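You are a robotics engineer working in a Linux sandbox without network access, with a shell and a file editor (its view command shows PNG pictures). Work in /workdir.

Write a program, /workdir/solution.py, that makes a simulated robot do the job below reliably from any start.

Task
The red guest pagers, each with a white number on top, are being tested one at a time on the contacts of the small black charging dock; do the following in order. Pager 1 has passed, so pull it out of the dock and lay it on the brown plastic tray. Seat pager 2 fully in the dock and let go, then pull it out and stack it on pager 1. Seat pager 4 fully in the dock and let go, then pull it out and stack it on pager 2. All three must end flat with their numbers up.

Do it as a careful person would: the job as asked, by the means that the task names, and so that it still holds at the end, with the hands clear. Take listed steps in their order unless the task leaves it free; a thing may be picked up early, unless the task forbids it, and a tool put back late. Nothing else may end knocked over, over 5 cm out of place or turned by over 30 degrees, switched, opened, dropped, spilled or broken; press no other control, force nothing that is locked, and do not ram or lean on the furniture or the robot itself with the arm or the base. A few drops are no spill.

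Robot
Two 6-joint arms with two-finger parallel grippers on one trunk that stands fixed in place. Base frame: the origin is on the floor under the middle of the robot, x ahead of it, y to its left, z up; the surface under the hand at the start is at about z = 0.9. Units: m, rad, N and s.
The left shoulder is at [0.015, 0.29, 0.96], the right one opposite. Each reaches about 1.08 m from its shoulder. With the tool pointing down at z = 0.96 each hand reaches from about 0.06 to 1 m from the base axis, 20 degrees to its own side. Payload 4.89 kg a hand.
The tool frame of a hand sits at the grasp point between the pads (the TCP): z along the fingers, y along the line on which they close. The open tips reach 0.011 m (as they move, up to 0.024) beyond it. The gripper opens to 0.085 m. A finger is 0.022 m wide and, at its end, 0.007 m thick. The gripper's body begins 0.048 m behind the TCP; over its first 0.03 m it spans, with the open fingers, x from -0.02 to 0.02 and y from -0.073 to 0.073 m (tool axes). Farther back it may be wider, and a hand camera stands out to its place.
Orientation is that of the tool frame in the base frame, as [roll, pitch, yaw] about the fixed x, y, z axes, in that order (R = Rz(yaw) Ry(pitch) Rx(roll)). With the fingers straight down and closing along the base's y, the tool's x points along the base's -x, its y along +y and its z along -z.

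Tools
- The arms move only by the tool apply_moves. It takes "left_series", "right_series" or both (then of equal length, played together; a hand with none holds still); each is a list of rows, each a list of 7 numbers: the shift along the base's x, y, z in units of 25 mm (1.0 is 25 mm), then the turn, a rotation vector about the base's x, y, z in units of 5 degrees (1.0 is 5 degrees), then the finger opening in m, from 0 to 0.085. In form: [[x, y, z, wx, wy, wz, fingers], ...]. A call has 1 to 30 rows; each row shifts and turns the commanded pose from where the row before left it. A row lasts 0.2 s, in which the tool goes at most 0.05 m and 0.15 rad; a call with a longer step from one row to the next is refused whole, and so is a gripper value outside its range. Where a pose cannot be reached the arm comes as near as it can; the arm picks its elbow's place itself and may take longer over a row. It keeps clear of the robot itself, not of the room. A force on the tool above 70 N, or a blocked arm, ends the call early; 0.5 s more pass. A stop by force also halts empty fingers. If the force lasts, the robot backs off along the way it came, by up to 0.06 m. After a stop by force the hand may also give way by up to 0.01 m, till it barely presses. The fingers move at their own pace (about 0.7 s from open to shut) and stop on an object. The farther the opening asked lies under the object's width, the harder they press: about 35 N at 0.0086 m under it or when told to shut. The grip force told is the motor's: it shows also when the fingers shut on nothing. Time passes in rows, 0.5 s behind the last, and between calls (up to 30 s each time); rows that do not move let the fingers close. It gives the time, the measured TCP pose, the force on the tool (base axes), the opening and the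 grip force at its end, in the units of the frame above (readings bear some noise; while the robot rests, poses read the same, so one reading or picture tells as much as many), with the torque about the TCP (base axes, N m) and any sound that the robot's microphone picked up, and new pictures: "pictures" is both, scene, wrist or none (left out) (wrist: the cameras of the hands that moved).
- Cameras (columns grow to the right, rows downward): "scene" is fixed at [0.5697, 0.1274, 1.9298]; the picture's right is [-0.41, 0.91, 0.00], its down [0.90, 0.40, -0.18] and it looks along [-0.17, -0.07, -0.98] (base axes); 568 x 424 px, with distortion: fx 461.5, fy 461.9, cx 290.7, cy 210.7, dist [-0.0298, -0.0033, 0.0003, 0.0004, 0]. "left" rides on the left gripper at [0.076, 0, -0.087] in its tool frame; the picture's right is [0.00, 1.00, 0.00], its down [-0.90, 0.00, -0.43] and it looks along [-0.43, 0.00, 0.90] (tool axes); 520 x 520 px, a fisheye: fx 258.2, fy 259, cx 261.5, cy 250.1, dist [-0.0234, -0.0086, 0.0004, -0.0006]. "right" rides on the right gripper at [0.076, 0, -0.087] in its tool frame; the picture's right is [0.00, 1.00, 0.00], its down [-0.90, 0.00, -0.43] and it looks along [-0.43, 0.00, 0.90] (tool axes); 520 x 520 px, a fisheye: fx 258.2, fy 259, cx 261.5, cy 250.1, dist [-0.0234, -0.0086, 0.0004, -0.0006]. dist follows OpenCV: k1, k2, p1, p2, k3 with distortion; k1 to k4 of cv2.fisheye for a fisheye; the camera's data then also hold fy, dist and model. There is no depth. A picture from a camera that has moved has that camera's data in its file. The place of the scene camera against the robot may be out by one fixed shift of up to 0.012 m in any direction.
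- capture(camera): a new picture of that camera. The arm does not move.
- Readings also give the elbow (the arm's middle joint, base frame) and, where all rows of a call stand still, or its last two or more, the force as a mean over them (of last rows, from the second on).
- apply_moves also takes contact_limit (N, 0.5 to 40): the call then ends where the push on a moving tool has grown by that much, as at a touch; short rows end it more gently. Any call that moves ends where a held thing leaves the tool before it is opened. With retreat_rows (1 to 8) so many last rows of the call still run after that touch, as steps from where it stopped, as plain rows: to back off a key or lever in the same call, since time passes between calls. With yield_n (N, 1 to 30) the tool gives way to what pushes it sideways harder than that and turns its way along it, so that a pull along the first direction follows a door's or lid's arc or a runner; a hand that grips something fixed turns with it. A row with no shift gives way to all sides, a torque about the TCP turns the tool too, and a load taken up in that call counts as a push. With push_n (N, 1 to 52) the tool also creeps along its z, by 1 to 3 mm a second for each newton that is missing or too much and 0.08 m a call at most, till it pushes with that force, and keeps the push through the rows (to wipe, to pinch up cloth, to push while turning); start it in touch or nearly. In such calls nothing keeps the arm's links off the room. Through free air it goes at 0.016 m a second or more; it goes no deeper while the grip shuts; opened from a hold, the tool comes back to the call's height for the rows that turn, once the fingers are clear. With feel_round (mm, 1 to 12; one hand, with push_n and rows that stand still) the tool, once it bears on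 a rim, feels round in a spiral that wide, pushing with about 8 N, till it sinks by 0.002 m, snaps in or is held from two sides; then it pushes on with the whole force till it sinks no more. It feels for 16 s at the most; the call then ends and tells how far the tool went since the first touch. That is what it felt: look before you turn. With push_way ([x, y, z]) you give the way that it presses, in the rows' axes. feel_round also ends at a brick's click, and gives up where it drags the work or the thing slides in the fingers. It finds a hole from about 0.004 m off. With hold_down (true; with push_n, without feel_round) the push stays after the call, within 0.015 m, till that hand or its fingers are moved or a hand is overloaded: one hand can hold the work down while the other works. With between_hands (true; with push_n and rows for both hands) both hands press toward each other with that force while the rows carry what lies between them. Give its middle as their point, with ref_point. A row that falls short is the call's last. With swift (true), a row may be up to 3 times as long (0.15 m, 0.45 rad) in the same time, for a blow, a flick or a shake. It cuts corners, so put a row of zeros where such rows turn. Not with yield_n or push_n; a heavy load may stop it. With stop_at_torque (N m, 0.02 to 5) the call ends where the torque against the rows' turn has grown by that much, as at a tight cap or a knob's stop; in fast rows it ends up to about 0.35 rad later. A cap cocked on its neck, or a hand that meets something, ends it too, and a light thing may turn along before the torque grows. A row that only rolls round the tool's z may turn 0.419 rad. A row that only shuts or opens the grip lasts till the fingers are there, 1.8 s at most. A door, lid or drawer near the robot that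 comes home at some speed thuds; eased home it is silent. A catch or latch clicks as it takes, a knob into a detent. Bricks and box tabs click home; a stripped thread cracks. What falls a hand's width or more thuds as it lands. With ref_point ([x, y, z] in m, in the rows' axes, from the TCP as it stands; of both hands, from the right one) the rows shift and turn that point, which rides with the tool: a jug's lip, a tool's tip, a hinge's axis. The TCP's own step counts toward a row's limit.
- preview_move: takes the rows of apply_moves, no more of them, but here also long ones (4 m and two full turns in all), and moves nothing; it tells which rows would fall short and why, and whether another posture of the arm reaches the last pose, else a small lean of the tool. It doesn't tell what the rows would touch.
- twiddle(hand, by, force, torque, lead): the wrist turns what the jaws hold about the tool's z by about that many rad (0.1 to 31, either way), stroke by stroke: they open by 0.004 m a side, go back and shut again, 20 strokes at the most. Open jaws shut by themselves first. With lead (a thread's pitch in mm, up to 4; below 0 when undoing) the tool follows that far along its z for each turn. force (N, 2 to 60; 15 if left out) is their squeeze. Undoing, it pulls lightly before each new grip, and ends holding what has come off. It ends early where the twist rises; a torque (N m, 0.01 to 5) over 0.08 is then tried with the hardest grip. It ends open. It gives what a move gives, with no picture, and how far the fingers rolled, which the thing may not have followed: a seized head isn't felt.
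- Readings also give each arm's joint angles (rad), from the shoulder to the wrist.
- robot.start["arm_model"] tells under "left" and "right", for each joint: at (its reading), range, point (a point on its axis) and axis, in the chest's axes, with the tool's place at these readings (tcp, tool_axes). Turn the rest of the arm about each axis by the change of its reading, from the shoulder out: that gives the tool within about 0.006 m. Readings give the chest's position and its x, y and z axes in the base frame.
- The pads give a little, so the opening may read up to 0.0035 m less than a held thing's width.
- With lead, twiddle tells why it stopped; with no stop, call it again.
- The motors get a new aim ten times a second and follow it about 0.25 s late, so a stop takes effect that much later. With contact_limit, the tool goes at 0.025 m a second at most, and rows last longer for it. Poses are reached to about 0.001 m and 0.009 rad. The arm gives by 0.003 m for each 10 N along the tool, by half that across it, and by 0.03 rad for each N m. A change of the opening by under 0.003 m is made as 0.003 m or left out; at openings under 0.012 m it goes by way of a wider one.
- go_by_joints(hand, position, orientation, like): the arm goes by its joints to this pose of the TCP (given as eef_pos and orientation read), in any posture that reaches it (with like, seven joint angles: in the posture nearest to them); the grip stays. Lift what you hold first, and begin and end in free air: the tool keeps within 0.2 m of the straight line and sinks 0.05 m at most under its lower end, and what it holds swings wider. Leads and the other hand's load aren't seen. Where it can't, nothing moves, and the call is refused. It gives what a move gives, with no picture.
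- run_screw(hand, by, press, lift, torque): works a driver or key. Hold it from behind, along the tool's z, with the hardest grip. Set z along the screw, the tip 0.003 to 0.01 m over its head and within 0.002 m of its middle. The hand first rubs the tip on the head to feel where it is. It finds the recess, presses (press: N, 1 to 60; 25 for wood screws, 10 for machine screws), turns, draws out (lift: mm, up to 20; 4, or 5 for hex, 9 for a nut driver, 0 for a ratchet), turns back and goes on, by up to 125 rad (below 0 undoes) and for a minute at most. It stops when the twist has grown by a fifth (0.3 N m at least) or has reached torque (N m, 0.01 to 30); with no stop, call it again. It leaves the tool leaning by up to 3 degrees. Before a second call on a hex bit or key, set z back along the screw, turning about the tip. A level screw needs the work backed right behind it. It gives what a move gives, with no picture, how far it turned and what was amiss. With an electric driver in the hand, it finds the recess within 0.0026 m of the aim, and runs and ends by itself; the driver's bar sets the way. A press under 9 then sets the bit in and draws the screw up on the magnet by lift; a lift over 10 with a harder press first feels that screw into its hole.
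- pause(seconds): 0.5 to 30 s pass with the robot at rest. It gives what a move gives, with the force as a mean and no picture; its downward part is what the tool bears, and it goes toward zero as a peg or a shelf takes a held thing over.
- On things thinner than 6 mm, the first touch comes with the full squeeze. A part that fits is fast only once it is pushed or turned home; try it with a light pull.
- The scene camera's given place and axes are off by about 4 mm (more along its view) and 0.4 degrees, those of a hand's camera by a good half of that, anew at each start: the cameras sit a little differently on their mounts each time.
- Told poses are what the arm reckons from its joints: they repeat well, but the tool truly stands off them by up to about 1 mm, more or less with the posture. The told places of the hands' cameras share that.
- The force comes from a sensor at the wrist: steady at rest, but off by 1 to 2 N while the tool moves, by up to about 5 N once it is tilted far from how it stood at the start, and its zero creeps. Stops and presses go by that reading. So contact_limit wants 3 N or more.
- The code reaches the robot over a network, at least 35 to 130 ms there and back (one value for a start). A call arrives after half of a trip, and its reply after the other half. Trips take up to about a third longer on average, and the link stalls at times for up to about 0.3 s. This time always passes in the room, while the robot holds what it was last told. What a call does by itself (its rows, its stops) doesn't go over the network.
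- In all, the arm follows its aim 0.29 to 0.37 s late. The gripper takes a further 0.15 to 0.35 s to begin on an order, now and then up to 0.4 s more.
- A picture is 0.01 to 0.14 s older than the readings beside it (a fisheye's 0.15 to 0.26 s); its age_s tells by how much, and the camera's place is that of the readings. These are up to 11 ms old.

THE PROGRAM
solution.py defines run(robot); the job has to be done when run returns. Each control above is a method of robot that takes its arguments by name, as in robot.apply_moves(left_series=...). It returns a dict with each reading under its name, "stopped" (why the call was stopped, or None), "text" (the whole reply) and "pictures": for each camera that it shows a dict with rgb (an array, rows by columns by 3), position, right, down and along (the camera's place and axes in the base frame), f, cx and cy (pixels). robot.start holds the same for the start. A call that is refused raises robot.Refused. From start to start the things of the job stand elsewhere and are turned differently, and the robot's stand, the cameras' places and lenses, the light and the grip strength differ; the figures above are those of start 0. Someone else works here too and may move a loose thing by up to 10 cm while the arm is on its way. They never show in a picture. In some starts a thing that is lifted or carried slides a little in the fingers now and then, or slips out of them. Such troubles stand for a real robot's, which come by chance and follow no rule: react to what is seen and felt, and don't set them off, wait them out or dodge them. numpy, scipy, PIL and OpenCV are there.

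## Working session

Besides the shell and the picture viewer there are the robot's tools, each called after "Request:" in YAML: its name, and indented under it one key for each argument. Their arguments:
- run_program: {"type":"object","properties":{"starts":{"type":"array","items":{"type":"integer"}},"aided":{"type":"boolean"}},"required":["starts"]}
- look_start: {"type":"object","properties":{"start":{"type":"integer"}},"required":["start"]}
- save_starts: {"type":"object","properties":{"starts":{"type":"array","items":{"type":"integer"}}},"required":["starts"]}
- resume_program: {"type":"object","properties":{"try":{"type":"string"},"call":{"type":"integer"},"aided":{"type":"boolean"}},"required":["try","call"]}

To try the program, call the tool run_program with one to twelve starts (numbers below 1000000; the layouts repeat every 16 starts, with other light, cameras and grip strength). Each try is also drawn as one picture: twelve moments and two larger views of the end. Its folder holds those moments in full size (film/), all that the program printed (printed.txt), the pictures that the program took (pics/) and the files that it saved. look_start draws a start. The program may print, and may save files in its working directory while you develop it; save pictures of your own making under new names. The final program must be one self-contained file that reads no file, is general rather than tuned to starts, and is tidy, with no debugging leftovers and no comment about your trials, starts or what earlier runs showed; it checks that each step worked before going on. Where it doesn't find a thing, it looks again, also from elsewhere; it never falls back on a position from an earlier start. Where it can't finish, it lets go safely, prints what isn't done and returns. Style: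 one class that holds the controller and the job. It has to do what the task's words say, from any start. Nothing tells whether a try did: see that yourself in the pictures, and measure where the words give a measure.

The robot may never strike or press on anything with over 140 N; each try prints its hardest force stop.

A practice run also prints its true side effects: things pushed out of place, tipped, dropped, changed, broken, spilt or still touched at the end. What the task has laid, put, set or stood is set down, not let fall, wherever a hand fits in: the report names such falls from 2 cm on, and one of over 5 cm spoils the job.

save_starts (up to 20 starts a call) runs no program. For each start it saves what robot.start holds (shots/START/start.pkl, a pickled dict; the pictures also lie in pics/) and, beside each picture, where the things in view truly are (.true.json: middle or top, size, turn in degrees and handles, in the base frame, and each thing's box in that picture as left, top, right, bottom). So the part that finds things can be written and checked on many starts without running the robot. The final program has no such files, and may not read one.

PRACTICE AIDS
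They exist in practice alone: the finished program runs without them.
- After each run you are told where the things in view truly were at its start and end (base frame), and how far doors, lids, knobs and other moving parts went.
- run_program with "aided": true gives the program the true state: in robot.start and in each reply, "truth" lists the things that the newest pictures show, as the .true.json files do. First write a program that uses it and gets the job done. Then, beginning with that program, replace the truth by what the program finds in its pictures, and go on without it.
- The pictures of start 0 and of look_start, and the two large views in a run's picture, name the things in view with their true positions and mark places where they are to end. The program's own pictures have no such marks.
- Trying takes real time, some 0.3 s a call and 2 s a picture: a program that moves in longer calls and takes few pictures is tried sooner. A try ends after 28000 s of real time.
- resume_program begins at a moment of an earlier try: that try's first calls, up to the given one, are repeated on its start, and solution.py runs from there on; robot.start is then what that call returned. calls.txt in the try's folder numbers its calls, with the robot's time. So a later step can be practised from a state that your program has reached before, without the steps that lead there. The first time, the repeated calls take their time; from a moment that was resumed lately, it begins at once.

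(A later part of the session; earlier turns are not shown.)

```bash
cd /workdir && sed -n 1,480p job.py
```

```text
"""Tests guest pagers in their charging dock and stacks them on the tray.

The pagers and the dock are located by fitting their shapes and numbers to the pictures.
A pager is gripped by two sides, carried low and set down by touch. Each step is looked at
afterwards; a pager that has slipped or was moved is found again, righted and taken anew.

Poses are 4 x 4 matrices in the base frame. A pager's z axis leaves through its number.
"""
from itertools import product
from types import SimpleNamespace

import cv2
import numpy as np
from scipy.ndimage import distance_transform_edt, maximum_filter, maximum_filter1d
from scipy.spatial.transform import Rotation

HANDS = ("left", "right")
SIDE = {"left": 1, "right": -1}
PASSED, TO_TEST = 1, (2, 4)

# The sizes of a pager, the dock and the tray.
WIDE, THICK = 0.072, 0.024
DOCK_WIDE, DOCK_HIGH, DOCK_FLOOR = 0.100, 0.025, 0.009
SEATED = DOCK_FLOOR + (THICK - DOCK_HIGH) / 2
DOCK_LAMPS = np.array([[-0.0525, 0.015, -0.0005], [-0.0525, -0.015, -0.0005]])
TRAY_OUTER, TRAY_INNER = np.array([0.28, 0.17]), np.array([0.25, 0.14])
TRAY_HIGH, TRAY_FLOOR = 0.014, 0.004

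# The hand: its openings, its extent in the tool frame, where it grips and how high it keeps.
OPEN, SHUT = 0.085, 0.062
TIP_OPEN, TIP_SHUT, FINGER, PALM = 0.011, 0.016, 0.011, -0.044
CAMERA = np.array([0.076, 0.0, -0.087])
SHALLOW, DEEP = 0.0065, 0.015
OFF_CENTRE = (0, -0.016, 0.016)
HOVER, CLEAR = 0.032, 0.012

# How far a pager may have sunk and pitched between the fingers.
SLIDES = ((0, 0), (0.008, 0), (0.008, 0.25), (0.008, -0.25), (0.014, 0.35), (0.014, -0.35))

# The least scores at which a pager counts as fitted, and its number as read.
FITTED, READ = 0.6, 1.15

# The map of the counter: its cells, and the heights at which it is searched for things in the way.
CELL = 0.005
GRID = np.moveaxis(np.mgrid[0.2:1.0:CELL, -0.6:0.7:CELL], 0, -1)
LAYERS = np.arange(0.01, 0.15, 0.01)

# Outlines of the printed numbers in mm, with the stroke on the left of each line.
DIGITS = {
    1: [[(-2.3, 15.5), (-9.7, 10.8), (-9.7, 5.9), (-2.3, 10.3), (-2.3, -11), (-10, -11),
         (-10, -15.7), (11.2, -15.7), (11.2, -11), (4.1, -11), (4.1, 15.5)]],
    2: [[(-5.8, 14.8), (-9.4, 11.6), (-10.8, 7.1), (-4.8, 6.8), (-3.1, 9.9), (-0.1, 10.9),
         (3.1, 9.3), (3.7, 5.9), (1.9, 2.8), (-4.8, -3.2), (-9.2, -8), (-11.2, -11.4),
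         (-11.2, -15.6), (10.6, -15.6), (10.6, -10.6), (-3.9, -10.6), (-2.3, -8.2), (5.4, -1.8),
         (8.8, 2.2), (10.1, 5.6), (10.1, 8.8), (7.6, 13.6), (3.3, 15.6), (-1.1, 15.9)]],
    4: [[(0.9, 15.7), (-12.1, -4.5), (-12.1, -9.3), (2.3, -9.3), (2.3, -15.6), (8.3, -15.6),
         (8.3, -9.3), (12.4, -9.3), (12.4, -4.4), (8.3, -4.4), (8.3, 15.7)],
        [(2.3, 9.3), (2.3, -4.3), (-6.6, -4.3)]],
    5: [[(-9.2, 15.6), (-10.6, -1.8), (-4.6, -1.8), (-2.5, -0.2), (1.2, -0.4), (3.9, -2.9),
         (4.4, -5.9), (3.4, -9), (0, -10.8), (-3.2, -9.8), (-5, -7), (-11.2, -7.5), (-8.3, -13.6),
         (-4.5, -15.6), (1.9, -16), (7.6, -13.5), (10.3, -9.8), (11.1, -5), (10, 0), (5.8, 4.4),
         (1.5, 5.2), (-4.3, 3.6), (-3.8, 10.6), (9.3, 10.6), (9.3, 15.6)]],
}


def shift(x=0.0, y=0.0, z=0.0):
    pose = np.eye(4)
    pose[:3, 3] = x, y, z
    return pose


def turn(x=0.0, y=0.0, z=0.0):
    pose = np.eye(4)
    pose[:3, :3] = Rotation.from_rotvec([x, y, z]).as_matrix()
    return pose


def flat(x, y, z, yaw=0.0):
    return shift(x, y, z) @ turn(z=yaw)


def pointing_down(x, y, z, yaw=0.0):
    return flat(x, y, z, yaw) @ turn(y=np.pi)


def nudged(pose, way, spin):
    """A pose shifted, and turned about its own middle, in the base frame's axes."""
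    return shift(*pose[:3, 3] + way) @ turn(*spin) @ shift(*-pose[:3, 3]) @ pose


def place(pose, points):
    return np.asarray(points) @ pose[:3, :3].T + pose[:3, 3]


def yaw_of(pose):
    return np.arctan2(pose[1, 0] - pose[0, 1], pose[0, 0] + pose[1, 1])


def least_yaw(pose):
    """The smallest yaw that lines up with the sides of a square thing."""
    return (yaw_of(pose) + np.pi / 4) % (np.pi / 2) - np.pi / 4


def tilt_of(pose):
    return np.arccos(np.clip(pose[2, 2], -1, 1))


def apart(a, b):
    return np.linalg.norm(a[:3, 3] - b[:3, 3])


def beside(a, b):
    return np.linalg.norm(a[:2, 3] - b[:2, 3])


def angle_between(a, b):
    return np.arccos(np.clip((np.sum(a[:3, :3] * b[:3, :3]) - 1) / 2, -1, 1))


def facing(pose, eye):
    """1 if a pager's number squarely faces the eye, -1 if its underside does, 0 if its edge does."""
    x, y, z = place(np.linalg.inv(pose), eye)
    z -= np.clip(z, -THICK / 2, THICK / 2)
    return z / np.linalg.norm([x, y, z])


def in_line(eye, a, b):
    """Whether the numbers of two pagers would show at the same place."""
    first, second = (place(pose, [0, 0, THICK / 2]) - eye for pose in (a, b))
    return np.linalg.norm(np.cross(first, second)) < 0.03 * np.linalg.norm(first)


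def same_shape(pose):
    """The eight poses in which a pager fills the same space."""
    return [pose @ flip @ quarter for flip in (np.eye(4), turn(x=np.pi)) for quarter in QUARTERS]


def turned_like(pose, model):
    return min(same_shape(pose), key=lambda turned: angle_between(turned, model))


def swing_and_yaw(tool):
    """Splits a tool's orientation into its lean from straight down and its yaw."""
    upright = tool @ turn(y=np.pi)
    yaw = yaw_of(upright)
    return np.r_[Rotation.from_matrix((upright @ turn(z=-yaw))[:3, :3]).as_rotvec()[:2], yaw]


def awkwardness(tool):
    """Grows as a tool turns and leans away from pointing straight down."""
    return abs(swing_and_yaw(tool)[2]) + 6 * tilt_of(tool @ turn(y=np.pi))


def rounded_box(wide, high, corner, upper, lower):
    """Points on a square box with rounded corners and rounded upper and lower edges."""
    points = []
    for (sign, edge), rise in product(((1, upper), (-1, lower)), np.linspace(0, np.pi / 2, 6)):
        radius = corner - edge + edge * np.cos(rise)
        z = sign * (high / 2 - edge + edge * np.sin(rise))
        arc = [(wide / 2 - corner + radius * np.cos(a), wide / 2 - corner + radius * np.sin(a), z)
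               for a in np.linspace(0, np.pi / 2, 7)]
        points += [place(quarter, arc) for quarter in QUARTERS]
    return np.vstack(points)


def stroke_edges(outlines):
    """Points along a number's outline on the pager's top, and the ways out of the stroke."""
    points, normals = [], []
    for outline in outlines:
        corners = np.array(outline) / 1000
        for a, b in zip(corners, np.roll(corners, -1, 0)):
            length = np.linalg.norm(b - a)
            count = max(1, int(length / 0.0015) - 1)
            for k in range(count):
                points.append([*(a + (b - a) * (k + 1) / (count + 1)), THICK / 2])
                normals.append([(b - a)[1] / length, (a - b)[0] / length, 0])
    return np.array(points), np.array(normals)


def hand_points():
    """Points that bound the gripper and its camera, in the tool frame."""
    sections = [(FINGER, OPEN / 2, TIP_OPEN), (FINGER, OPEN / 2 + 0.007, TIP_OPEN),
                (FINGER, WIDE / 2 + 0.004, TIP_SHUT), (0.013, 0.06, -0.02), (0.02, 0.073, -0.048),
                (0.02, 0.073, -0.078), (0.045, 0.03, -0.07), (0.05, 0.05, -0.14)]
    points = [(i * x, j * y, z) for x, y, z in sections for i in (-1, 0, 1) for j in (-1, 1)]
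    points += [(x, y, -0.07) for x in (-0.075, 0.1) for y in (-0.02, 0.02)]
    return np.array(points)


QUARTERS = [turn(z=k * np.pi / 2) for k in range(4)]
PAGER_SHAPE = rounded_box(WIDE, THICK, 0.010, 0.0098, 0.0098)
DOCK_SHAPE = rounded_box(DOCK_WIDE, DOCK_HIGH, 0.012, 0.002, 0.004)
PAGER_POINTS = np.array(list(product(*[np.linspace(-WIDE / 2, WIDE / 2, 5)] * 2,
                                     (-THICK / 2, THICK / 2))))
HAND_POINTS = hand_points()
JOINT_POINTS = np.array([[0, 0, -0.075], *product((-0.04, 0.04), (-0.04, 0.04), (-0.05,))])
STROKES = {number: stroke_edges(outlines) for number, outlines in DIGITS.items()}

# Which of the three shifts and three turns a fit may change.
ANY_WAY, LEVEL, ON_PLANE = [0, 1, 2, 3, 4, 5], [0, 1, 2, 5], [0, 1, 5]


class PagerJob:
    """The controller of both arms and the job itself."""

    def __init__(self, robot):
        self.robot = robot
        self.reading = robot.start
        self.arms = {hand: self.arm_geometry(hand) for hand in HANDS}
        self.aim = {hand: self.tool(hand) for hand in HANDS}
        self.fingers = {hand: OPEN for hand in HANDS}
        self.hand = None            # the working hand
        self.held = None            # the number of the pager in it
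        self.grasp = None           # the tool's pose in that pager's frame
        self.missed = []            # tool poses at which a grip has just failed

        self.gain = {}              # each camera's white balance
        self.mount_error = {hand: np.zeros(3) for hand in HANDS}
        self.views_of_voxel = np.zeros((len(LAYERS), *GRID[::2, ::2].shape[:2]))
        self.views_through_voxel = np.zeros_like(self.views_of_voxel)
        self.level = 0.9            # the counter's height
        self.counter = None         # the cells between the job's things
        self.outside = np.zeros(GRID.shape[:2])

        self.dock = None
        self.dock_by_hand = {}
        self.lamp_works = False
        self.tray = None
        self.pagers = {}            # poses by number
        self.patches = []           # poses of red things whose number is not known
        self.read_close = set()     # pagers whose pose is known from close by
        self.set_down = set()       # pagers that were put where they lie, and did not fall there

    # ---- Cameras

    def make_view(self, camera, picture):
        rgb = np.asarray(picture["rgb"], np.float32)
        if camera not in self.gain:
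            pixels = rgb.reshape(-1, 3)
            pixels = pixels[(pixels.min(1) > 70) & (pixels.max(1) < 245)]
            self.gain[camera] = 1 / np.median(pixels / pixels.mean(1, keepdims=True), 0)
        burnt = np.clip((rgb.min(2, keepdims=True) - 200) / 50, 0, 1)
        rgb = (rgb * (self.gain[camera] * (1 - burnt) + burnt)).astype(np.float32)
        axes = np.array([picture["right"], picture["down"], picture["along"]], float).T
        axes = Rotation.from_matrix(axes).as_matrix()
        eye, tool = np.array(picture["position"], float), None
        if camera in HANDS:
            tool = self.tool(camera)
            eye += tool[:3, :3] @ self.mount_error[camera]
        return SimpleNamespace(
            camera=camera, rgb=rgb, red=rgb @ np.float32([1, -2, 1]), axes=axes, eye=eye, tool=tool,
            focal=np.array([picture["f"], picture["fy"]]), dist=np.array(picture["dist"], float),
            centre=np.array([picture["cx"], picture["cy"]]), fisheye=picture["model"] == "fisheye",
            holding=self.held is not None and camera == self.hand)

    def look(self, camera=None):
        camera = camera or self.hand
        view = self.make_view(camera, self.robot.capture(camera=camera)["pictures"][camera])
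        if camera in HANDS:
            self.carve(view)
        return view

    @staticmethod
    def project(view, points):
        x, y, z = np.moveaxis((points - view.eye) @ view.axes, -1, 0)
        k = view.dist
        if view.fisheye:
            radius = np.hypot(x, y) + 1e-12
            angle = np.minimum(np.arctan2(radius, z), 1.5)
            scale = angle * np.polyval([k[3], k[2], k[1], k[0], 1], angle ** 2) / radius
            u, v = x * scale, y * scale
        else:
            x, y = x / z, y / z
            square = x * x + y * y
            scale = np.polyval([k[4], k[1], k[0], 1], square)
            u = x * scale + 2 * k[2] * x * y + k[3] * (square + 2 * x * x)
            v = y * scale + 2 * k[3] * x * y + k[2] * (square + 2 * y * y)
        return np.stack([u, v], -1) * view.focal + view.centre

    @staticmethod
    def sample(image, pixels):
        pixels = np.asarray(pixels, np.float32)
        rows = pixels.reshape(-1, pixels.shape[-2], 2)
        values = cv2.remap(image, rows[..., 0], rows[..., 1], cv2.INTER_LINEAR)
        return values.reshape(pixels.shape[:-1] + image.shape[2:])

    def visible(self, view, points):
        """Which points lie in the picture and are not behind the camera's own hand."""
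        pixels = self.project(view, points)
        size = np.array(view.rgb.shape[1::-1])
        inside = np.all((pixels > 2) & (pixels < size - 3), -1)
        if view.tool is None:
            return inside
        inside &= np.linalg.norm(pixels - (size - 1) / 2, axis=-1) < 0.47 * size[0]
        x, y, z = np.moveaxis((points - view.eye) @ view.tool[:3, :3], -1, 0)
        if view.holding:
            return inside & (x > -0.3 * z)
        return inside & ((x > -0.6 * z) | ((np.abs(y) < 0.4 * z) & (x > -1.25 * z)))

    def from_above(self, view, grid, z):
        """The picture laid onto a level plane, and where that plane is visible."""
        points = np.dstack([grid, np.full(grid.shape[:2], z)])
        return self.sample(view.rgb, self.project(view, points)), self.visible(view, points)

    # ---- Fitting shapes to pictures

    def outline(self, view, shape, pose, count=120):
        """Points of a convex shape on its outline in the picture, and the ways out of it."""
        rays = place(pose, shape) - view.eye
        ahead = (pose[:3, 3] - view.eye) / np.linalg.norm(pose[:3, 3] - view.eye)
        across = np.cross(view.axes[:, 1], ahead)
        across /= np.linalg.norm(across)
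        image = rays @ np.array([across, np.cross(ahead, across)]).T / (rays @ ahead)[:, None]
        hull = cv2.convexHull(np.float32(1000 * image), returnPoints=False)[:, 0]
        hull = np.r_[hull, hull[0]]
        arc = np.r_[0, np.cumsum(np.linalg.norm(np.diff(image[hull], axis=0), axis=1))]
        steps = (np.arange(count) + 0.5) / count * arc[-1]
        points = place(pose, np.array([np.interp(steps, arc, c) for c in shape[hull].T]).T)
        pixels = self.project(view, points)
        normals = (np.roll(pixels, -1, 0) - np.roll(pixels, 1, 0))[:, ::-1] * [1, -1]
        normals /= np.linalg.norm(normals, axis=1, keepdims=True) + 1e-9
        return points, pixels, normals * np.sign(np.sum(normals * (pixels - pixels.mean(0))))

    def stroke_outline(self, view, number, pose):
        points, ways = STROKES[number]
        pixels = self.project(view, place(pose, points))
        along = self.project(view, place(pose, points + 1e-4 * np.cross([0, 0, 1], ways))) - pixels
        normals = along[:, ::-1] * [-1, 1] / (np.linalg.norm(along, axis=1, keepdims=True) + 1e-12)
        return place(pose, points), pixels, normals

    def profiles(self, image, pixels, normals, offsets):
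        line = pixels[:, None] + offsets[None, :, None] * normals[:, None]
        sideways = normals[:, None, ::-1] * [1, -1]
        values = sum(self.sample(image, line + k * sideways) for k in (-1, 0, 1)) / 3
        return cv2.GaussianBlur(values, (7, 1), 1.0)

    @staticmethod
    def peak_offset(slope, index, offsets):
        index = np.clip(index, 1, slope.shape[1] - 2)
        a, b, c = (slope[np.arange(len(index)), index + k] for k in (-1, 0, 1))
        return offsets[index] + np.clip(0.25 * (a - c) / np.minimum(a - 2 * b + c, -1e-6), -0.5, 0.5)

    def falling_edges(self, image, pixels, normals, reach):
        """How far out along each normal the image falls most steeply."""
        offsets = np.arange(-reach - 1.5, reach + 1.6, 0.5)
        values = self.profiles(image, pixels, normals, offsets)
        slope = values[:, :-4] - values[:, 4:]
        return self.peak_offset(slope, slope.argmax(1), offsets[2:-2]), slope.max(1) > 12

    def outer_edges(self, view, pixels, normals, reach):
        """The outermost change of colour around red; a glossy rim mirrors what is beside it."""
        offsets = np.arange(-reach - 7, reach + 2.1, 0.5)
        values = self.profiles(view.rgb, pixels, normals, offsets)
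        red = values @ np.float32([1, -2, 1])
        slope = np.linalg.norm(values[:, :-2] - values[:, 2:], axis=2)
        near = np.abs(offsets[1:-1]) <= reach
        peaks = (slope >= np.roll(slope, 1, 1)) & (slope > np.roll(slope, -1, 1)) & near
        peaks &= slope > np.maximum(6, 0.45 * (slope * near).max(1, keepdims=True))
        last = slope.shape[1] - 1 - peaks[:, ::-1].argmax(1)
        red_inside = red[:, offsets <= 0].max(1) > np.maximum(red[:, -1] + 15, 35)
        return self.peak_offset(slope, last, offsets[1:-1]), peaks.any(1) & red_inside

    def cover(self, view, poses):
        """A mask of the picture that is 1 on the pagers at these poses."""
        mask = np.zeros(view.red.shape, np.float32)
        for pose in poses:
            if (pose[:3, 3] - view.eye) @ view.axes[:, 2] > 0.04:
                pixels = self.outline(view, PAGER_SHAPE, pose, 40)[1]
                cv2.fillPoly(mask, [np.int32(np.round(pixels))], 1)
        return mask

    def fit(self, views, pose, free, reaches, number=None, others=(), dock=False):
        """Draws a pager or the dock onto its edges; gives the pose and the share that is met."""
        masks = [self.cover(view, others) for view in views]
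        share = 0.0
        for reach in reaches:
            rows, gaps, spans, rim, judged = [], [], [], [], 0
            for view, mask in zip(views, masks):
                span = np.clip(reach * view.focal[0] / np.linalg.norm(pose[:3, 3] - view.eye), 2, 45)
                points, pixels, normals = self.outline(view, DOCK_SHAPE if dock else PAGER_SHAPE, pose)
                if dock or span > 4.5:
                    image = -view.rgb[..., 1] if dock else view.red
                    gap, found = self.falling_edges(image, pixels, normals, span)
                else:
                    gap, found = self.outer_edges(view, pixels, normals, span)
                shown = self.sample(mask, pixels + 2 * normals) < 0.5
                if dock:
                    shown &= points[:, 2] > pose[2, 3]
                if not view.holding or apart(pose, view.tool) > 0.05:
                    shown &= self.visible(view, points)
                judged += max(shown.sum(), 0.45 * len(shown))
                parts = [(points, pixels, normals, gap, found & shown, True)]
                if number and facing(pose, view.eye) > 0.3:
                    points, pixels, normals = self.stroke_outline(view, number, pose)
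                    gap, found = self.falling_edges(-view.red, pixels, normals, min(span, 6))
                    parts.append((points, pixels, normals, gap, found, False))
                for points, pixels, normals, gap, used, is_rim in parts:
                    arms = points - pose[:3, 3]
                    moved = points + 1e-5 * np.array([e + 0 * arms for e in np.eye(3)]
                                                     + [np.cross(e, arms) for e in np.eye(3)])
                    slopes = np.sum((self.project(view, moved) - pixels) * normals, -1) / 1e-5
                    rows.append(slopes[free].T[used])
                    gaps.append(gap[used])
                    spans.append(np.full(used.sum(), span))
                    rim.append(np.full(used.sum(), is_rim))
            rows, gaps, spans, rim = (np.concatenate(a) for a in (rows, gaps, spans, rim))
            if len(gaps) < 25:
                return pose, 0.0
            damping = np.diag(np.array([1e4] * 3 + [30 + 3e4 * reach] * 3)[free])
            step = np.zeros(6)
            for narrowing in (1, 2, 3, 5, 5):
                weights = 1 / (1 + ((gaps - rows @ step[free]) * narrowing / spans) ** 2)
                step[free] = np.linalg.solve(rows.T * weights @ rows + damping, rows.T * weights @ gaps)
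            share = np.sum(rim & (np.abs(gaps - rows @ step[free]) < 1.2)) / judged
            pose = nudged(pose, step[:3], step[3:])
            if min(np.linalg.norm(pose[:3, 3] - view.eye) for view in views) < 0.07:
                return pose, 0.0
        return pose, share

    def stroke_match(self, view, number, pose):
        """From -1 to 1: how much of a number's outline has white inside and red outside."""
        if facing(pose, view.eye) <= 0.3:
            return 0.0
        points, ways = STROKES[number]
        outside, inside = (self.sample(view.red, self.project(view, place(pose, points + k * ways)))
                           for k in (0.0018, -0.0018))
        return np.mean(np.clip((outside - inside) / (0.3 * np.maximum(outside, inside) + 12), -1, 1))

    def read_number(self, views, pose):
        """The number on a pager, or None; the pose turned to suit it; and how well it matches."""
        turned = same_shape(pose)
        matches = sorted((max(self.stroke_match(view, number, t) for view in views), number, k)
                         for number in DIGITS for k, t in enumerate(turned))
        match, number, k = matches[-1]
        rival = max(m for m, other, _ in matches if other != number)
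        if match > 0.55 and match > rival + 0.15:
            return number, turned[k], match
        return None, pose, 0.0

    # ---- Finding things

    def red_patches(self, view, others=()):
        """Rough level poses of the red patches that the given pagers don't explain."""
        grid = cv2.resize(GRID, None, fx=2, fy=2)
        z = self.level + 0.7 * THICK
        rgb, shown = self.from_above(view, grid, z)
        pixels = self.project(view, np.dstack([grid, np.full(shown.shape, z)]))
        explained = self.sample(cv2.dilate(self.cover(view, others), np.ones((5, 5))), pixels) > 0.5
        red = rgb @ np.float32([1, -2, 1])
        mask = np.uint8(shown & ~explained & (red > 30) & (red > 0.3 * rgb[..., 0]))
        mask = cv2.morphologyEx(mask, cv2.MORPH_CLOSE, np.ones((3, 3)))
        patches = []
        for contour in cv2.findContours(mask, cv2.RETR_EXTERNAL, cv2.CHAIN_APPROX_NONE)[0]:
            points = np.float32(grid[contour[:, 0, 1], contour[:, 0, 0]])
            (x, y), size, degrees = cv2.minAreaRect(points)
            if 0.05 < max(size) < 0.2 and min(size) > 0.018:
                patches.append(flat(x, y, self.level + THICK / 2, np.radians(degrees)))
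        return patches

    def dark_surround(self, view, pose):
        """The share of a pager's surround that is black, as the dock's rim is."""
        spokes = list(product(np.linspace(-0.024, 0.024, 4), np.linspace(0.041, 0.053, 5), (0.004,)))
        points = np.array([place(pose @ quarter, spokes) for quarter in QUARTERS]).reshape(16, 5, 3)
        pixels = self.project(view, points)
        black = (self.sample(view.rgb, pixels).max(-1) < 85) & (self.sample(view.red, pixels) < 20)
        return np.mean((black & self.visible(view, points)).any(1))

    def scan(self, views):
        """All pagers that far views show: their poses, numbers if legible, and dark surrounds."""
        sightings = []
        for view in views:
            for patch in self.red_patches(view):
                fits = [self.fit([view], patch @ turn(z=yaw), ON_PLANE, (0.015, 0.008, 0.004, 0.002))
                        for yaw in (0, np.pi / 4)]
                pose, share = max(fits, key=lambda result: result[1])
                pose = pose if share > 0.5 else patch
                number, pose, match = self.read_number([view], pose)
                sightings.append(SimpleNamespace(pose=pose, share=share, number=number, match=match,
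                                                 dark=self.dark_surround(view, pose) * (share > 0.4)))
        found = []
```

```bash
cd /workdir && sed -n 480,980p job.py
```

```text
        found = []
        while sightings:
            best = max(sightings, key=lambda s: s.share)
            same = [s for s in sightings if apart(s.pose, best.pose) < 0.05]
            sightings = [s for s in sightings if apart(s.pose, best.pose) >= 0.05]
            legible = max(same, key=lambda s: s.match)
            found.append(SimpleNamespace(pose=best.pose, share=best.share, number=legible.number,
                                         match=legible.match, dark=max(s.dark for s in same)))
        return found

    def find_tray(self, views):
        """Lays the tray's rectangle over what the views show as brown; False if there is too little."""
        brown, bare = np.zeros((2, *GRID.shape[:2]), bool)
        for view in views:
            rgb, shown = self.from_above(view, GRID, self.level + TRAY_HIGH / 2)
            r, g, b = np.moveaxis(rgb, -1, 0)
            brown |= shown & (r > 70) & (r - b > 0.36 * r) & (g - b > 0.25 * (r - b))
            bare |= shown & (r > 80) & (np.abs(r - b) < 0.22 * r)
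        evidence = np.float32(np.where(brown, 1, np.where(bare, -1, -0.1)))
        offsets = np.moveaxis(np.mgrid[-34:35, -34:35] * CELL, 0, -1)
        best = (0.3, None)
        for yaw in np.radians(np.arange(0, 180, 2)):
            within = TRAY_OUTER / 2 - np.abs(offsets @ turn(z=yaw)[:2, :2])
            kernel = np.float32(np.clip(within / CELL + 0.5, 0, 1).prod(-1))
            score = cv2.filter2D(evidence, -1, kernel / kernel.sum(), borderType=cv2.BORDER_CONSTANT)
            cell = np.unravel_index(score.argmax(), score.shape)
            if score[cell] > best[0]:
                best = (score[cell], flat(*GRID[cell], self.level + TRAY_FLOOR, yaw))
        if best[1] is not None:
            self.tray = best[1]
        return best[1] is not None

    def on_tray(self, pose, margin):
        """Whether a pager's footprint lies on the tray's floor."""
        corners = place(np.linalg.inv(self.tray) @ pose, PAGER_POINTS)[:, :2]
        return np.all(np.abs(corners) <= TRAY_INNER / 2 - margin)

    def stroke_seeds(self, view, number, near):
        """Level poses at which the picture resembles the number."""
        grid = near[:2, 3] + np.moveaxis(np.mgrid[-100:101, -100:101] / 1000, 0, -1)
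        seeds = []
        for z in self.level + THICK * np.array([1, 1.7, 2.4, 3.1]):
            red = np.clip(self.from_above(view, grid, z)[0] @ np.float32([1, -2, 1]), 0, 90)
            for yaw in np.radians(np.arange(0, 360, 10)):
                stencil = np.full((45, 45), 255, np.uint8)
                cv2.fillPoly(stencil, [np.int32(16 * (22 + np.array(o) @ turn(z=-yaw)[:2, :2][:, ::-1]))
                                       for o in DIGITS[number]], 0, cv2.LINE_AA, 4)
                score = cv2.matchTemplate(red, np.float32(stencil), cv2.TM_CCOEFF_NORMED)
                i, j = np.unravel_index(score.argmax(), score.shape)
                seeds.append((score[i, j], flat(*grid[i + 22, j + 22], z - THICK / 2, yaw)))
        return [pose for score, pose in sorted(seeds, key=lambda s: -s[0])[:4] if score > 0.45]

    def refine(self, views, pose, others, number=None, reaches=(0.012, 0.007)):
        """Fits a pager from a rough pose and reads it; the score grows with both."""
        pose, share = self.fit(views, pose, LEVEL, reaches, number, others)
        pose, share = self.fit(views, pose, ANY_WAY, (*reaches, 0.004, 0.002, 0.0015), number, others)
        number, pose, match = self.read_number(views, pose) if share > 0.2 else (None, pose, 0.0)
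        if number:
            pose, share = self.fit(views, pose, ANY_WAY, (0.002, 0.0015, 0.001), number, others)
            match = max(self.stroke_match(view, number, pose) for view in views)
        if share + match < 1.0:
            number, match = None, 0.0
        lowest = place(pose, PAGER_SHAPE)[:, 2].min() - self.level
        possible = -0.008 < lowest < 4 * THICK and share > 0.2
        return SimpleNamespace(pose=pose, number=number, score=(share + match) * possible)

    def seeds(self, views, near, wanted):
        """Rough poses to fit a pager from, the likeliest first, with its number and the reaches."""
        number, pose, _ = self.read_number(views, near)
        if number:
            yield pose, number, (0.004,)
        yield near, None, (0.006, 0.004)
        patches = [patch for patch in self.red_patches(views[-1], self.other_pagers(wanted))
                   if beside(patch, near) < 0.08]
        for patch in patches:
            yield patch, None, (0.012, 0.007)
        for view in views[::-1]:
            for pose in self.stroke_seeds(view, wanted, near):
                yield self.fit([view], pose, ON_PLANE, (0.003, 0.002), wanted)[0], wanted, (0.008, 0.006)
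        for patch, yaw in product(patches, np.radians(np.arange(0, 180, 30))):
            centre = shift(*patch[:2, 3], self.level + WIDE / 2)
            yield centre @ turn(z=yaw) @ turn(x=np.pi / 2), None, (0.02, 0.014, 0.007)

    def recognise(self, views, near, wanted):
        """The wanted or an unread pager around a place, however it lies, or None; notes other ones."""
        best = SimpleNamespace(score=0.5, pose=None)
        for pose, number, reaches in self.seeds(views, near, wanted):
            result = self.refine(views, pose, self.other_pagers(wanted), number, reaches)
            if result.score <= min(best.score, READ) or self.is_known(views, result, wanted):
                continue
            if result.number not in (None, wanted):
                if result.score > READ and result.number != self.held:
                    self.pagers[result.number] = self.rested(views, result, result.number)
                    self.read_close.add(result.number)
            elif result.score > best.score and beside(result.pose, near) < 0.1:
                best = result
                if best.score > (1.6 if best.number else 0.92):
                    break
        if best.pose is None:
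            return None
        best.pose = self.rested(views, best, wanted)
        return best

    def is_known(self, views, result, wanted):
        """Whether a fit only shows another pager, one that is known and still lies as it did."""
        for number, pose in self.pagers.items():
            only_glimpsed = number == result.number and number not in self.read_close
            if number in (wanted, self.held) or only_glimpsed:
                continue
            if apart(pose, result.pose) < 0.018 and result.score < 1.4:
                return True
            if number == result.number or all(in_line(view.eye, pose, result.pose) for view in views):
                rest = [other for other in self.other_pagers(wanted) if other is not pose]
                known = self.refine(views, pose, rest, number, (0.004,))
                if known.number == number and known.score > result.score - 0.25:
                    return True
        return False

    def rested(self, views, result, number):
        """A fitted pose made exact if the pager lies flat on the counter, tray, dock or a stack."""
        pose = result.pose
        if abs(pose[2, 2]) < np.cos(np.radians(6)):
            return pose
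        upright = pose if pose[2, 2] > 0 else pose @ turn(x=np.pi)
        level, _ = self.fit(views, flat(*pose[:3, 3], yaw_of(upright)), LEVEL, (0.002, 0.0015, 0.001),
                            result.number, self.other_pagers(number))
        floor = self.level + THICK / 2
        if self.dock is not None and beside(level, self.dock) < 0.01:
            floor += DOCK_FLOOR
        elif self.on_tray(level, -0.012):
            floor += TRAY_FLOOR
        z = floor + THICK * max(0, round((level[2, 3] - floor) / THICK))
        if abs(level[2, 3] - z) < 0.0035:
            ray = level[:3, 3] - np.mean([view.eye for view in views], 0)
            level[:3, 3] += ray * (z - level[2, 3]) / ray[2]
        return level if pose[2, 2] > 0 else level @ turn(x=np.pi)

    def other_pagers(self, number):
        return [pose for other, pose in self.pagers.items() if other not in (number, self.held)]

    def lamp_lit(self, view, dock):
        spots = np.array(list(product((-0.001, 0, 0.001), (-0.001, 0, 0.001), (0,))))
        pixels = self.project(view, place(dock, DOCK_LAMPS[:, None] + spots))
        lamp, twin = np.median(self.sample(view.rgb[..., 0], pixels), axis=1)
        return lamp > 150 and lamp > 1.6 * twin

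    # ---- What is in the way

    def carve(self, view):
        """Counts for each voxel the views that see it, and those that see light things through it."""
        cells = GRID[::2, ::2]
        points = np.array([np.dstack([cells, np.full(cells.shape[:2], z)]) for z in self.level + LAYERS])
        shown = self.visible(view, points)
        bright = self.sample(view.rgb.max(-1), self.project(view, points))
        if shown[0].any():
            limit = np.clip(0.5 * np.median(bright[0][shown[0]]), 55, 90)
            self.views_of_voxel += shown
            self.views_through_voxel += shown & (bright > limit)

    def clutter(self):
        """Heights over the counter of the dark things that stand on it."""
        solid = self.views_through_voxel < 0.3 * self.views_of_voxel
        heights = (solid * (LAYERS[:, None, None] + 0.005)).max(0) * solid[:2].any(0)
        heights = cv2.morphologyEx(heights, cv2.MORPH_OPEN, np.ones((3, 3)))
        heights = np.kron(heights, np.ones((2, 2)))
        heights[np.linalg.norm(GRID - self.dock[:2, 3], axis=-1) < 0.1] = 0
        return heights

    def terrain(self, without=None):
        """Two maps of heights in the base frame: the job's own things, and the clutter."""
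        known = np.full(GRID.shape[:2], self.level)
        boxes = [(self.dock, DOCK_WIDE, DOCK_WIDE, DOCK_HIGH),
                 (self.tray @ shift(z=TRAY_HIGH / 2 - TRAY_FLOOR), *TRAY_OUTER, TRAY_HIGH)]
        boxes += [(pose, WIDE, WIDE, THICK) for pose in self.other_pagers(without) + self.patches]
        for pose, *size in boxes:
            steps = [np.linspace(-s / 2, s / 2, int(s / 0.003) + 2) for s in size]
            points = place(pose, np.stack(np.meshgrid(*steps), -1).reshape(-1, 3))
            np.maximum.at(known, self.cells(points), points[:, 2])
        return known, self.level + self.clutter() * (known == self.level)

    @staticmethod
    def cells(points):
        index = np.round((points[..., :2] - GRID[0, 0]) / CELL).astype(int)
        return tuple(np.moveaxis(np.clip(index, 0, np.array(GRID.shape[:2]) - 1), -1, 0))

    def depth_in(self, heights, points):
        return np.max(heights[self.cells(points)] - points[..., 2])

    def mark_out(self, pagers):
        """Marks the counter between the job's things, and the work area around them."""
        def hull(points):
            corners = cv2.convexHull(np.int32(self.cells(np.vstack(points))[::-1]).T.copy())
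            return cv2.fillConvexPoly(np.zeros(GRID.shape[:2], np.uint8), corners, 1) > 0

        self.counter = hull([pose[:3, 3] for pose in [self.tray, *pagers]])
        square = np.array(list(product((-1, 1), (-1, 1), (0,))))
        area = hull([place(self.tray, square * [*TRAY_OUTER / 2, 0]), square * [0, 0.4, 0],
                     self.dock[:3, 3] + square * [0.12, 0.25, 0]]
                    + [pose[:3, 3] + square * [0.1, 0.2, 0] for pose in pagers])
        self.outside = distance_transform_edt(~area & (GRID[..., 0] > self.tray[0, 3] - 0.1)) * CELL

    def trespass(self, points):
        """How far the low ones of these points lie outside the work area, where anything may stand."""
        return np.max(self.outside[self.cells(points)] * (points[..., 2] < self.level + 0.28))

    # ---- What an arm can reach

    def arm_geometry(self, hand):
        model = self.robot.start["arm_model"][hand]
        point, axis = np.array(model["point"]), np.array(model["axis"])

        def across(a, b):
            return np.linalg.norm(np.cross(point[b] - point[a], axis[1]))

        return SimpleNamespace(
            base=point[0] + self.robot.start["chest position"], length=across(1, 3) + across(3, 4),
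            offset=abs((point[5] - point[0]) @ axis[1]), link=abs((point[6] - point[5]) @ axis[5]),
            hand=abs((model["tcp"] - point[5]) @ axis[6]))

    def reach(self, hand, tool):
        """The length of arm left over at a pose (below 0: out of reach), and the wrist's joints."""
        arm = self.arms[hand]
        wrist = tool[:3, 3] - arm.hand * tool[:3, 2]
        way = wrist - arm.base
        distance = np.hypot(way[0], way[1])
        if distance < 2 * arm.offset:
            return -1.0, None
        heading = np.arctan2(way[1], way[0]) + SIDE[hand] * np.arcsin(arm.offset / distance)
        normal = np.array([-np.sin(heading), np.cos(heading), 0])
        link = np.cross(tool[:3, 2], normal)
        if np.linalg.norm(link) < 0.5:
            return -1.0, None
        link /= np.linalg.norm(link)
        if link @ tool[:3, 0] > np.cos(np.radians(30)) or abs(swing_and_yaw(tool)[2]) > 2.9:
            return -1.0, None
        forearm_end = wrist - arm.link * link + SIDE[hand] * arm.offset * normal
        return arm.length - np.linalg.norm(forearm_end - arm.base), np.array([wrist, forearm_end])

    def both_reach(self, tool):
        return all(self.reach(hand, tool)[0] > 0.02 for hand in HANDS)

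    def pose_cost(self, hand, tool, terrain):
        """Infinite out of reach; else it grows near the end of the reach and near other things."""
        spare, joints = self.reach(hand, tool)
        if spare < 0.004:
            return np.inf
        points = np.vstack([place(tool, HAND_POINTS), *(joint + JOINT_POINTS for joint in joints)])
        known, clutter = (max(0, self.depth_in(heights, points)) for heights in terrain)
        return 150 * max(0, 0.02 - spare) + 2500 * known + 200 * clutter + 500 * self.trespass(points)

    # ---- Moving

    def tool(self, hand=None):
        hand = hand or self.hand
        pose = shift(*self.reading[f"{hand}_eef_pos"])
        pose[:3, :3] = Rotation.from_euler("xyz", self.reading[f"{hand}_orientation"]).as_matrix()
        return pose

    def move(self, poses, hand=None, step=0.03, touch=None):
        """Goes straight from pose to pose; False if the arm was stopped or fell short."""
        hand = hand or self.hand
        rows, last = [], self.aim[hand]
        for pose in poses:
            way = pose[:3, 3] - last[:3, 3]
            spin = Rotation.from_matrix(pose[:3, :3] @ last[:3, :3].T).as_rotvec()
            count = int(max(np.linalg.norm(way) / step, np.linalg.norm(spin) / 0.13)) + 1
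            rows += [[*way / count / 0.025, *np.degrees(spin) / count / 5, self.fingers[hand]]] * count
            last = pose
        rows += [[0] * 6 + [self.fingers[hand]]] * (0 if touch else 2)
        limit = {"contact_limit": touch} if touch else {}
        for k in range(0, len(rows), 30):
            self.reading = self.robot.apply_moves(**{f"{hand}_series": rows[k:k + 30]}, **limit)
            if self.reading["stopped"]:
                break
        tool = self.tool(hand)
        miss = apart(tool, last)
        arrived = not self.reading["stopped"] and miss < 0.004 and angle_between(tool, last) < 0.04
        self.aim[hand] = last if arrived and miss < 0.0015 else tool
        return arrived

    def set_fingers(self, opening):
        self.fingers[self.hand] = opening
        self.reading = self.robot.apply_moves(**{f"{self.hand}_series": [[0] * 6 + [opening]] * 2})

    def holds(self):
        return abs(self.reading[f"{self.hand}_opening"] - WIDE) < 0.005 \
            and self.reading[f"{self.hand}_grasp_force"] > 8

    def room_to_slide(self):
        """The room to leave under a held pager, which may slide down as far as it is overlapped."""
        return 0.01 + np.clip(THICK / 2 + TIP_SHUT - abs(self.grasp[2, 3]), SHALLOW, DEEP)

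    def route(self, start, end, terrain):
        """The corners of a short way that avoids tall things and, with a load, all things."""
        heights = np.maximum(*terrain) - self.level
        tall = distance_transform_edt(terrain[1] < self.level + 0.055) * CELL
        cost = 1 + 60 * np.clip((0.11 - tall) / 0.04, 0, 2)
        if self.held is not None:
            low = distance_transform_edt(heights < TRAY_HIGH + 0.004) * CELL
            cost += 5 * np.clip((0.07 - low) / 0.025, 0, 1)
            cost += 5 * np.clip(distance_transform_edt(~self.counter) * CELL / 0.03, 0, 2)
        lower, upper = np.minimum(start, end) - 0.12, np.maximum(start, end) + [0.01, 0.12]
        nodes = [p for p in product(*[np.arange(a, b, 0.03) for a, b in zip(lower, upper)])
                 if self.reach(self.hand, pointing_down(*p, self.level + 0.1))[0] > 0.01]
        nodes = np.array([start, end] + nodes)
        ways = nodes[None] - nodes[:, None]
        legs = sum(cost[self.cells(nodes[:, None] + t * ways)] for t in (np.arange(20) + 0.5) / 20)
        lengths = np.linalg.norm(ways, axis=-1)
        legs = lengths * legs / 20 + 0.02 * (lengths > 0)
        total = legs[0][:, None] + legs + legs[1][None]
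        first, second = np.unravel_index(total.argmin(), total.shape)
        return nodes[[0, first, second, 1]]

    def travel(self, goal):
        """Takes the working hand to a pose: round tall things and just over low ones."""
        start, terrain = self.aim[self.hand], self.terrain()
        corners = self.route(start[:2, 3], goal[:2, 3], terrain)
        arc = np.r_[0, np.cumsum(np.linalg.norm(np.diff(corners, axis=0), axis=1) + 1e-6)]
        angles = swing_and_yaw(start), swing_and_yaw(goal)
        step = 0.035 if self.held is None else 0.025
        count = int(max(arc[-1] / (0.9 * step), np.linalg.norm(angles[1] - angles[0]) / 0.12)) + 1
        body, lowest, room = HAND_POINTS, goal[2, 3], CLEAR
        if self.held is not None:
            body = np.vstack([body, place(np.linalg.inv(self.grasp), PAGER_POINTS)])
            lowest, room = self.level, self.room_to_slide()
        heights = maximum_filter(np.maximum(*terrain), 5)
        poses, needed = [], []
        for t in np.linspace(0, 1, count + 1):
            lean_x, lean_y, yaw = angles[0] + t * (angles[1] - angles[0])
            x, y = (np.interp(t * arc[-1], arc, c) for c in corners.T)
            z = start[2, 3] + t * (goal[2, 3] - start[2, 3])
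            poses.append(shift(x, y, z) @ turn(lean_x, lean_y) @ pointing_down(0, 0, 0, yaw))
            grazing = z + self.depth_in(heights, place(poses[-1], body))
            needed.append(max(lowest, grazing + room - 0.002))
        for pose, z in zip(poses, maximum_filter1d(needed, 3)):
            while pose[2, 3] < z and self.reach(self.hand, shift(z=0.002) @ pose)[0] > 0.003:
                pose[2, 3] += 0.002
        if poses[0][2, 3] < start[2, 3] + 0.001:
            poses.pop(0)
        strays = max(self.trespass(place(pose, HAND_POINTS)) for pose in poses) > 0.02
        touch = 10 if strays else None
        if poses[-1][2, 3] < goal[2, 3] + 0.01:
            return self.move(poses[:-1] + [goal], step=step, touch=touch)
        return self.move(poses, step=step, touch=touch) and self.move([goal], touch=6)

    def back_off(self, distance):
        """Draws the tool back along its fingers, as far as the arm reaches."""
        tool = self.aim[self.hand]
        while distance > 0.01 and self.reach(self.hand, tool @ shift(z=-distance))[0] < 0.002:
            distance -= 0.004
        return self.move([tool @ shift(z=-distance)], step=0.015)

    def lookout(self, hand):
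        return pointing_down(0.47, 0.18 * SIDE[hand], self.level + 0.32)

    def park(self, hand):
        """Takes a hand up and out to its own side, clear of the work and of the scene camera's view."""
        if hand == self.hand:
            if self.dock is not None:
                self.travel(self.lookout(hand))
            self.hand = None
        x, y, _ = self.aim[hand][:3, 3]
        self.move([pointing_down(x, y, self.level + 0.34),
                   pointing_down(0.3, 0.55 * SIDE[hand], self.level + 0.4)], hand, step=0.045)

    def use(self, hand):
        """Makes this the working hand, with the other one parked."""
        if hand != self.hand:
            if self.hand:
                self.park(self.hand)
            self.hand = hand
            self.move([self.lookout(hand)], step=0.045)
        if self.dock is not None:
            if hand not in self.dock_by_hand:
                self.dock_by_hand[hand] = self.measure_dock()
            self.dock = self.dock_by_hand[hand]

    # ---- Looking around

    def survey(self):
        """Looks over the counter from one place after another; yields the pagers seen so far."""
        if self.hand:
            self.park(self.hand)
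        views = [self.look("scene")]
        self.carve(views[0])
        for hand in HANDS[::-1]:
            self.use(hand)
            for x, y in ((0.0, 0.0), (0.1, -0.12 * SIDE[hand])):
                self.move([shift(x, y, -x) @ self.lookout(hand)])
                views.append(self.look())
                self.find_tray(views)
                yield self.scan(views)

    def first_look(self):
        """Finds the dock by the pager in it, the tray and the other pagers."""
        for camera, picture in self.robot.start["pictures"].items():
            view = self.make_view(camera, picture)
            if camera in HANDS:
                self.carve(view)
        for hand in HANDS:
            self.park(hand)
        for found in self.survey():
            found = [pager for pager in found if pager.share > 0.5]
            docked = max(found, key=lambda pager: pager.dark, default=None)
            if self.tray is not None and docked and docked.dark > 0.6 and len(found) > len(TO_TEST):
                break
        else:
            if self.tray is None or not docked or docked.dark < 0.4:
                raise RuntimeError("the dock or the tray is nowhere to be seen")
        x, y = docked.pose[:2, 3]
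        yaw = least_yaw(docked.pose)
        self.dock = flat(x, y, self.level + DOCK_HIGH / 2, yaw)
        self.note([pager for pager in found if pager is not docked])
        self.pagers[PASSED] = flat(x, y, self.level + DOCK_FLOOR + THICK / 2, yaw)
        self.read_close.add(PASSED)
        self.mark_out([pager.pose for pager in found])
        over_dock = pointing_down(x, y, self.level + 0.085)
        spare = {hand: min(self.reach(hand, over_dock)[0], 0.02) for hand in HANDS}
        self.use(max(HANDS, key=lambda hand: spare[hand] + 0.005 * (hand == self.hand)))

    def note(self, found):
        """Remembers what far views show, but for pagers known to be there already."""
        self.patches = []
        for pager in sorted(found, key=lambda pager: pager.match):
            if any(beside(pose, pager.pose) < 0.04 for pose in self.pagers.values()):
                continue
            if pager.number and pager.number not in self.read_close:
                self.pagers[pager.number] = pager.pose
            else:
                self.patches.append(pager.pose)

    def sight_dock(self, yaw):
        """A close view of the dock with the hand at this yaw, and the dock's pose in it; or None."""
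        for back, up in ((0.0, 0.085), (0.02, 0.1), (0.05, 0.09), (0.08, 0.1), (0.12, 0.1)):
            tool = pointing_down(self.dock[0, 3] - back, self.dock[1, 3], self.level + up, yaw)
            if self.reach(self.hand, tool)[0] < 0.006:
                continue
            self.travel(tool)
            view, pose = self.look(), self.dock
            if not self.dock_by_hand:
                pose, _ = self.fit([view], shift(z=SEATED) @ pose, LEVEL, (0.02, 0.012, 0.007, 0.004))
                pose = shift(z=-SEATED) @ pose
            pose, share = self.fit([view], pose, LEVEL, (0.006, 0.004, 0.002, 0.0015, 0.001), dock=True)
            if share > 0.7 and apart(pose, self.dock) < 0.05:
                return view, pose
        return None

    def measure_dock(self):
        """The dock's pose. Seeing it with the hand turned two ways also calibrates the camera."""
        sightings = [s for s in (self.sight_dock(np.pi / 2), self.sight_dock(0.0)) if s]
        if not sightings:
            if not self.dock_by_hand:
                raise RuntimeError("the dock can't be made out from close by")
            return self.dock
        view, pose = sightings[-1]
        if not self.dock_by_hand:
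            self.lamp_works = self.lamp_lit(view, pose)
            self.feel_level(pose)
        rows = [np.c_[np.eye(3, 2), -view.tool[:3, :3]] for view, _ in sightings]
        rows.append(0.1 * np.c_[np.zeros((2, 2)), view.axes[:, :2].T @ view.tool[:3, :3]])
        z = self.level + DOCK_HIGH / 2
        seen = [pose[:3, 3] - [0, 0, z] for _, pose in sightings] + [np.zeros(2)]
        x, y, *error = np.linalg.lstsq(np.vstack(rows), np.concatenate(seen), rcond=None)[0]
        self.mount_error[self.hand] = np.array(error)
        return flat(x, y, z, yaw_of(pose))

    def feel_level(self, dock):
        """Lowers the open fingertips onto the dock's rim to check the counter's height."""
        tool = pointing_down(*dock[:2, 3], dock[2, 3] + DOCK_HIGH / 2 + TIP_OPEN, yaw_of(dock))
        self.move([shift(z=HOVER) @ tool])
        self.move([shift(z=-0.01) @ tool], step=0.004, touch=4)
        rise = self.tool()[2, 3] - TIP_OPEN - DOCK_HIGH - self.level
        if abs(self.tool()[2, 3] - tool[2, 3]) < 0.008 and abs(rise) > 0.002:
            self.level += rise
            for pose in [self.tray, *self.pagers.values(), *self.patches]:
                pose[2, 3] += rise
        self.back_off(0.04)

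    def viewpoint(self, near, views):
        """A hand and a pose from which to look at a pager's face, away from the earlier views."""
        terrain = self.terrain()
        x, y, z = near[:3, 3]
        yaws = least_yaw(near) + np.radians(np.arange(-135, 136, 45))
        best = (np.inf, None, None)
        for hand, yaw, beyond, up in product(HANDS, yaws, (0.045, 0.0, -0.04, -0.065), (0.09, 0.13)):
            tool = pointing_down(x, y, z + up, yaw) @ shift(x=-beyond)
            eye = place(tool, CAMERA)
            cost = self.pose_cost(hand, shift(z=-0.015) @ tool, terrain) + 12 * (hand != self.hand) \
                + abs(yaw) + 40 * up + 30 * abs(beyond - 0.045) * (len(views) < 2) \
                + 40 * max(0, 0.6 - abs(facing(near, eye))) \
                + sum(150 * max(0, 0.1 - np.linalg.norm((eye - view.eye)[:2])) for view in views)
            if cost < best[0] and self.reach(hand, tool)[0] > 0.004:
                best = (cost, hand, tool)
        return best[1:]

    def examine(self, near, wanted):
        """Looks closely at a place until the pager there is read; True if it is the wanted one."""
        expected = self.pagers.get(wanted) if wanted in self.read_close else None
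        views, best = [], None
        for _ in range(5):
            hand, tool = self.viewpoint(near, views)
```

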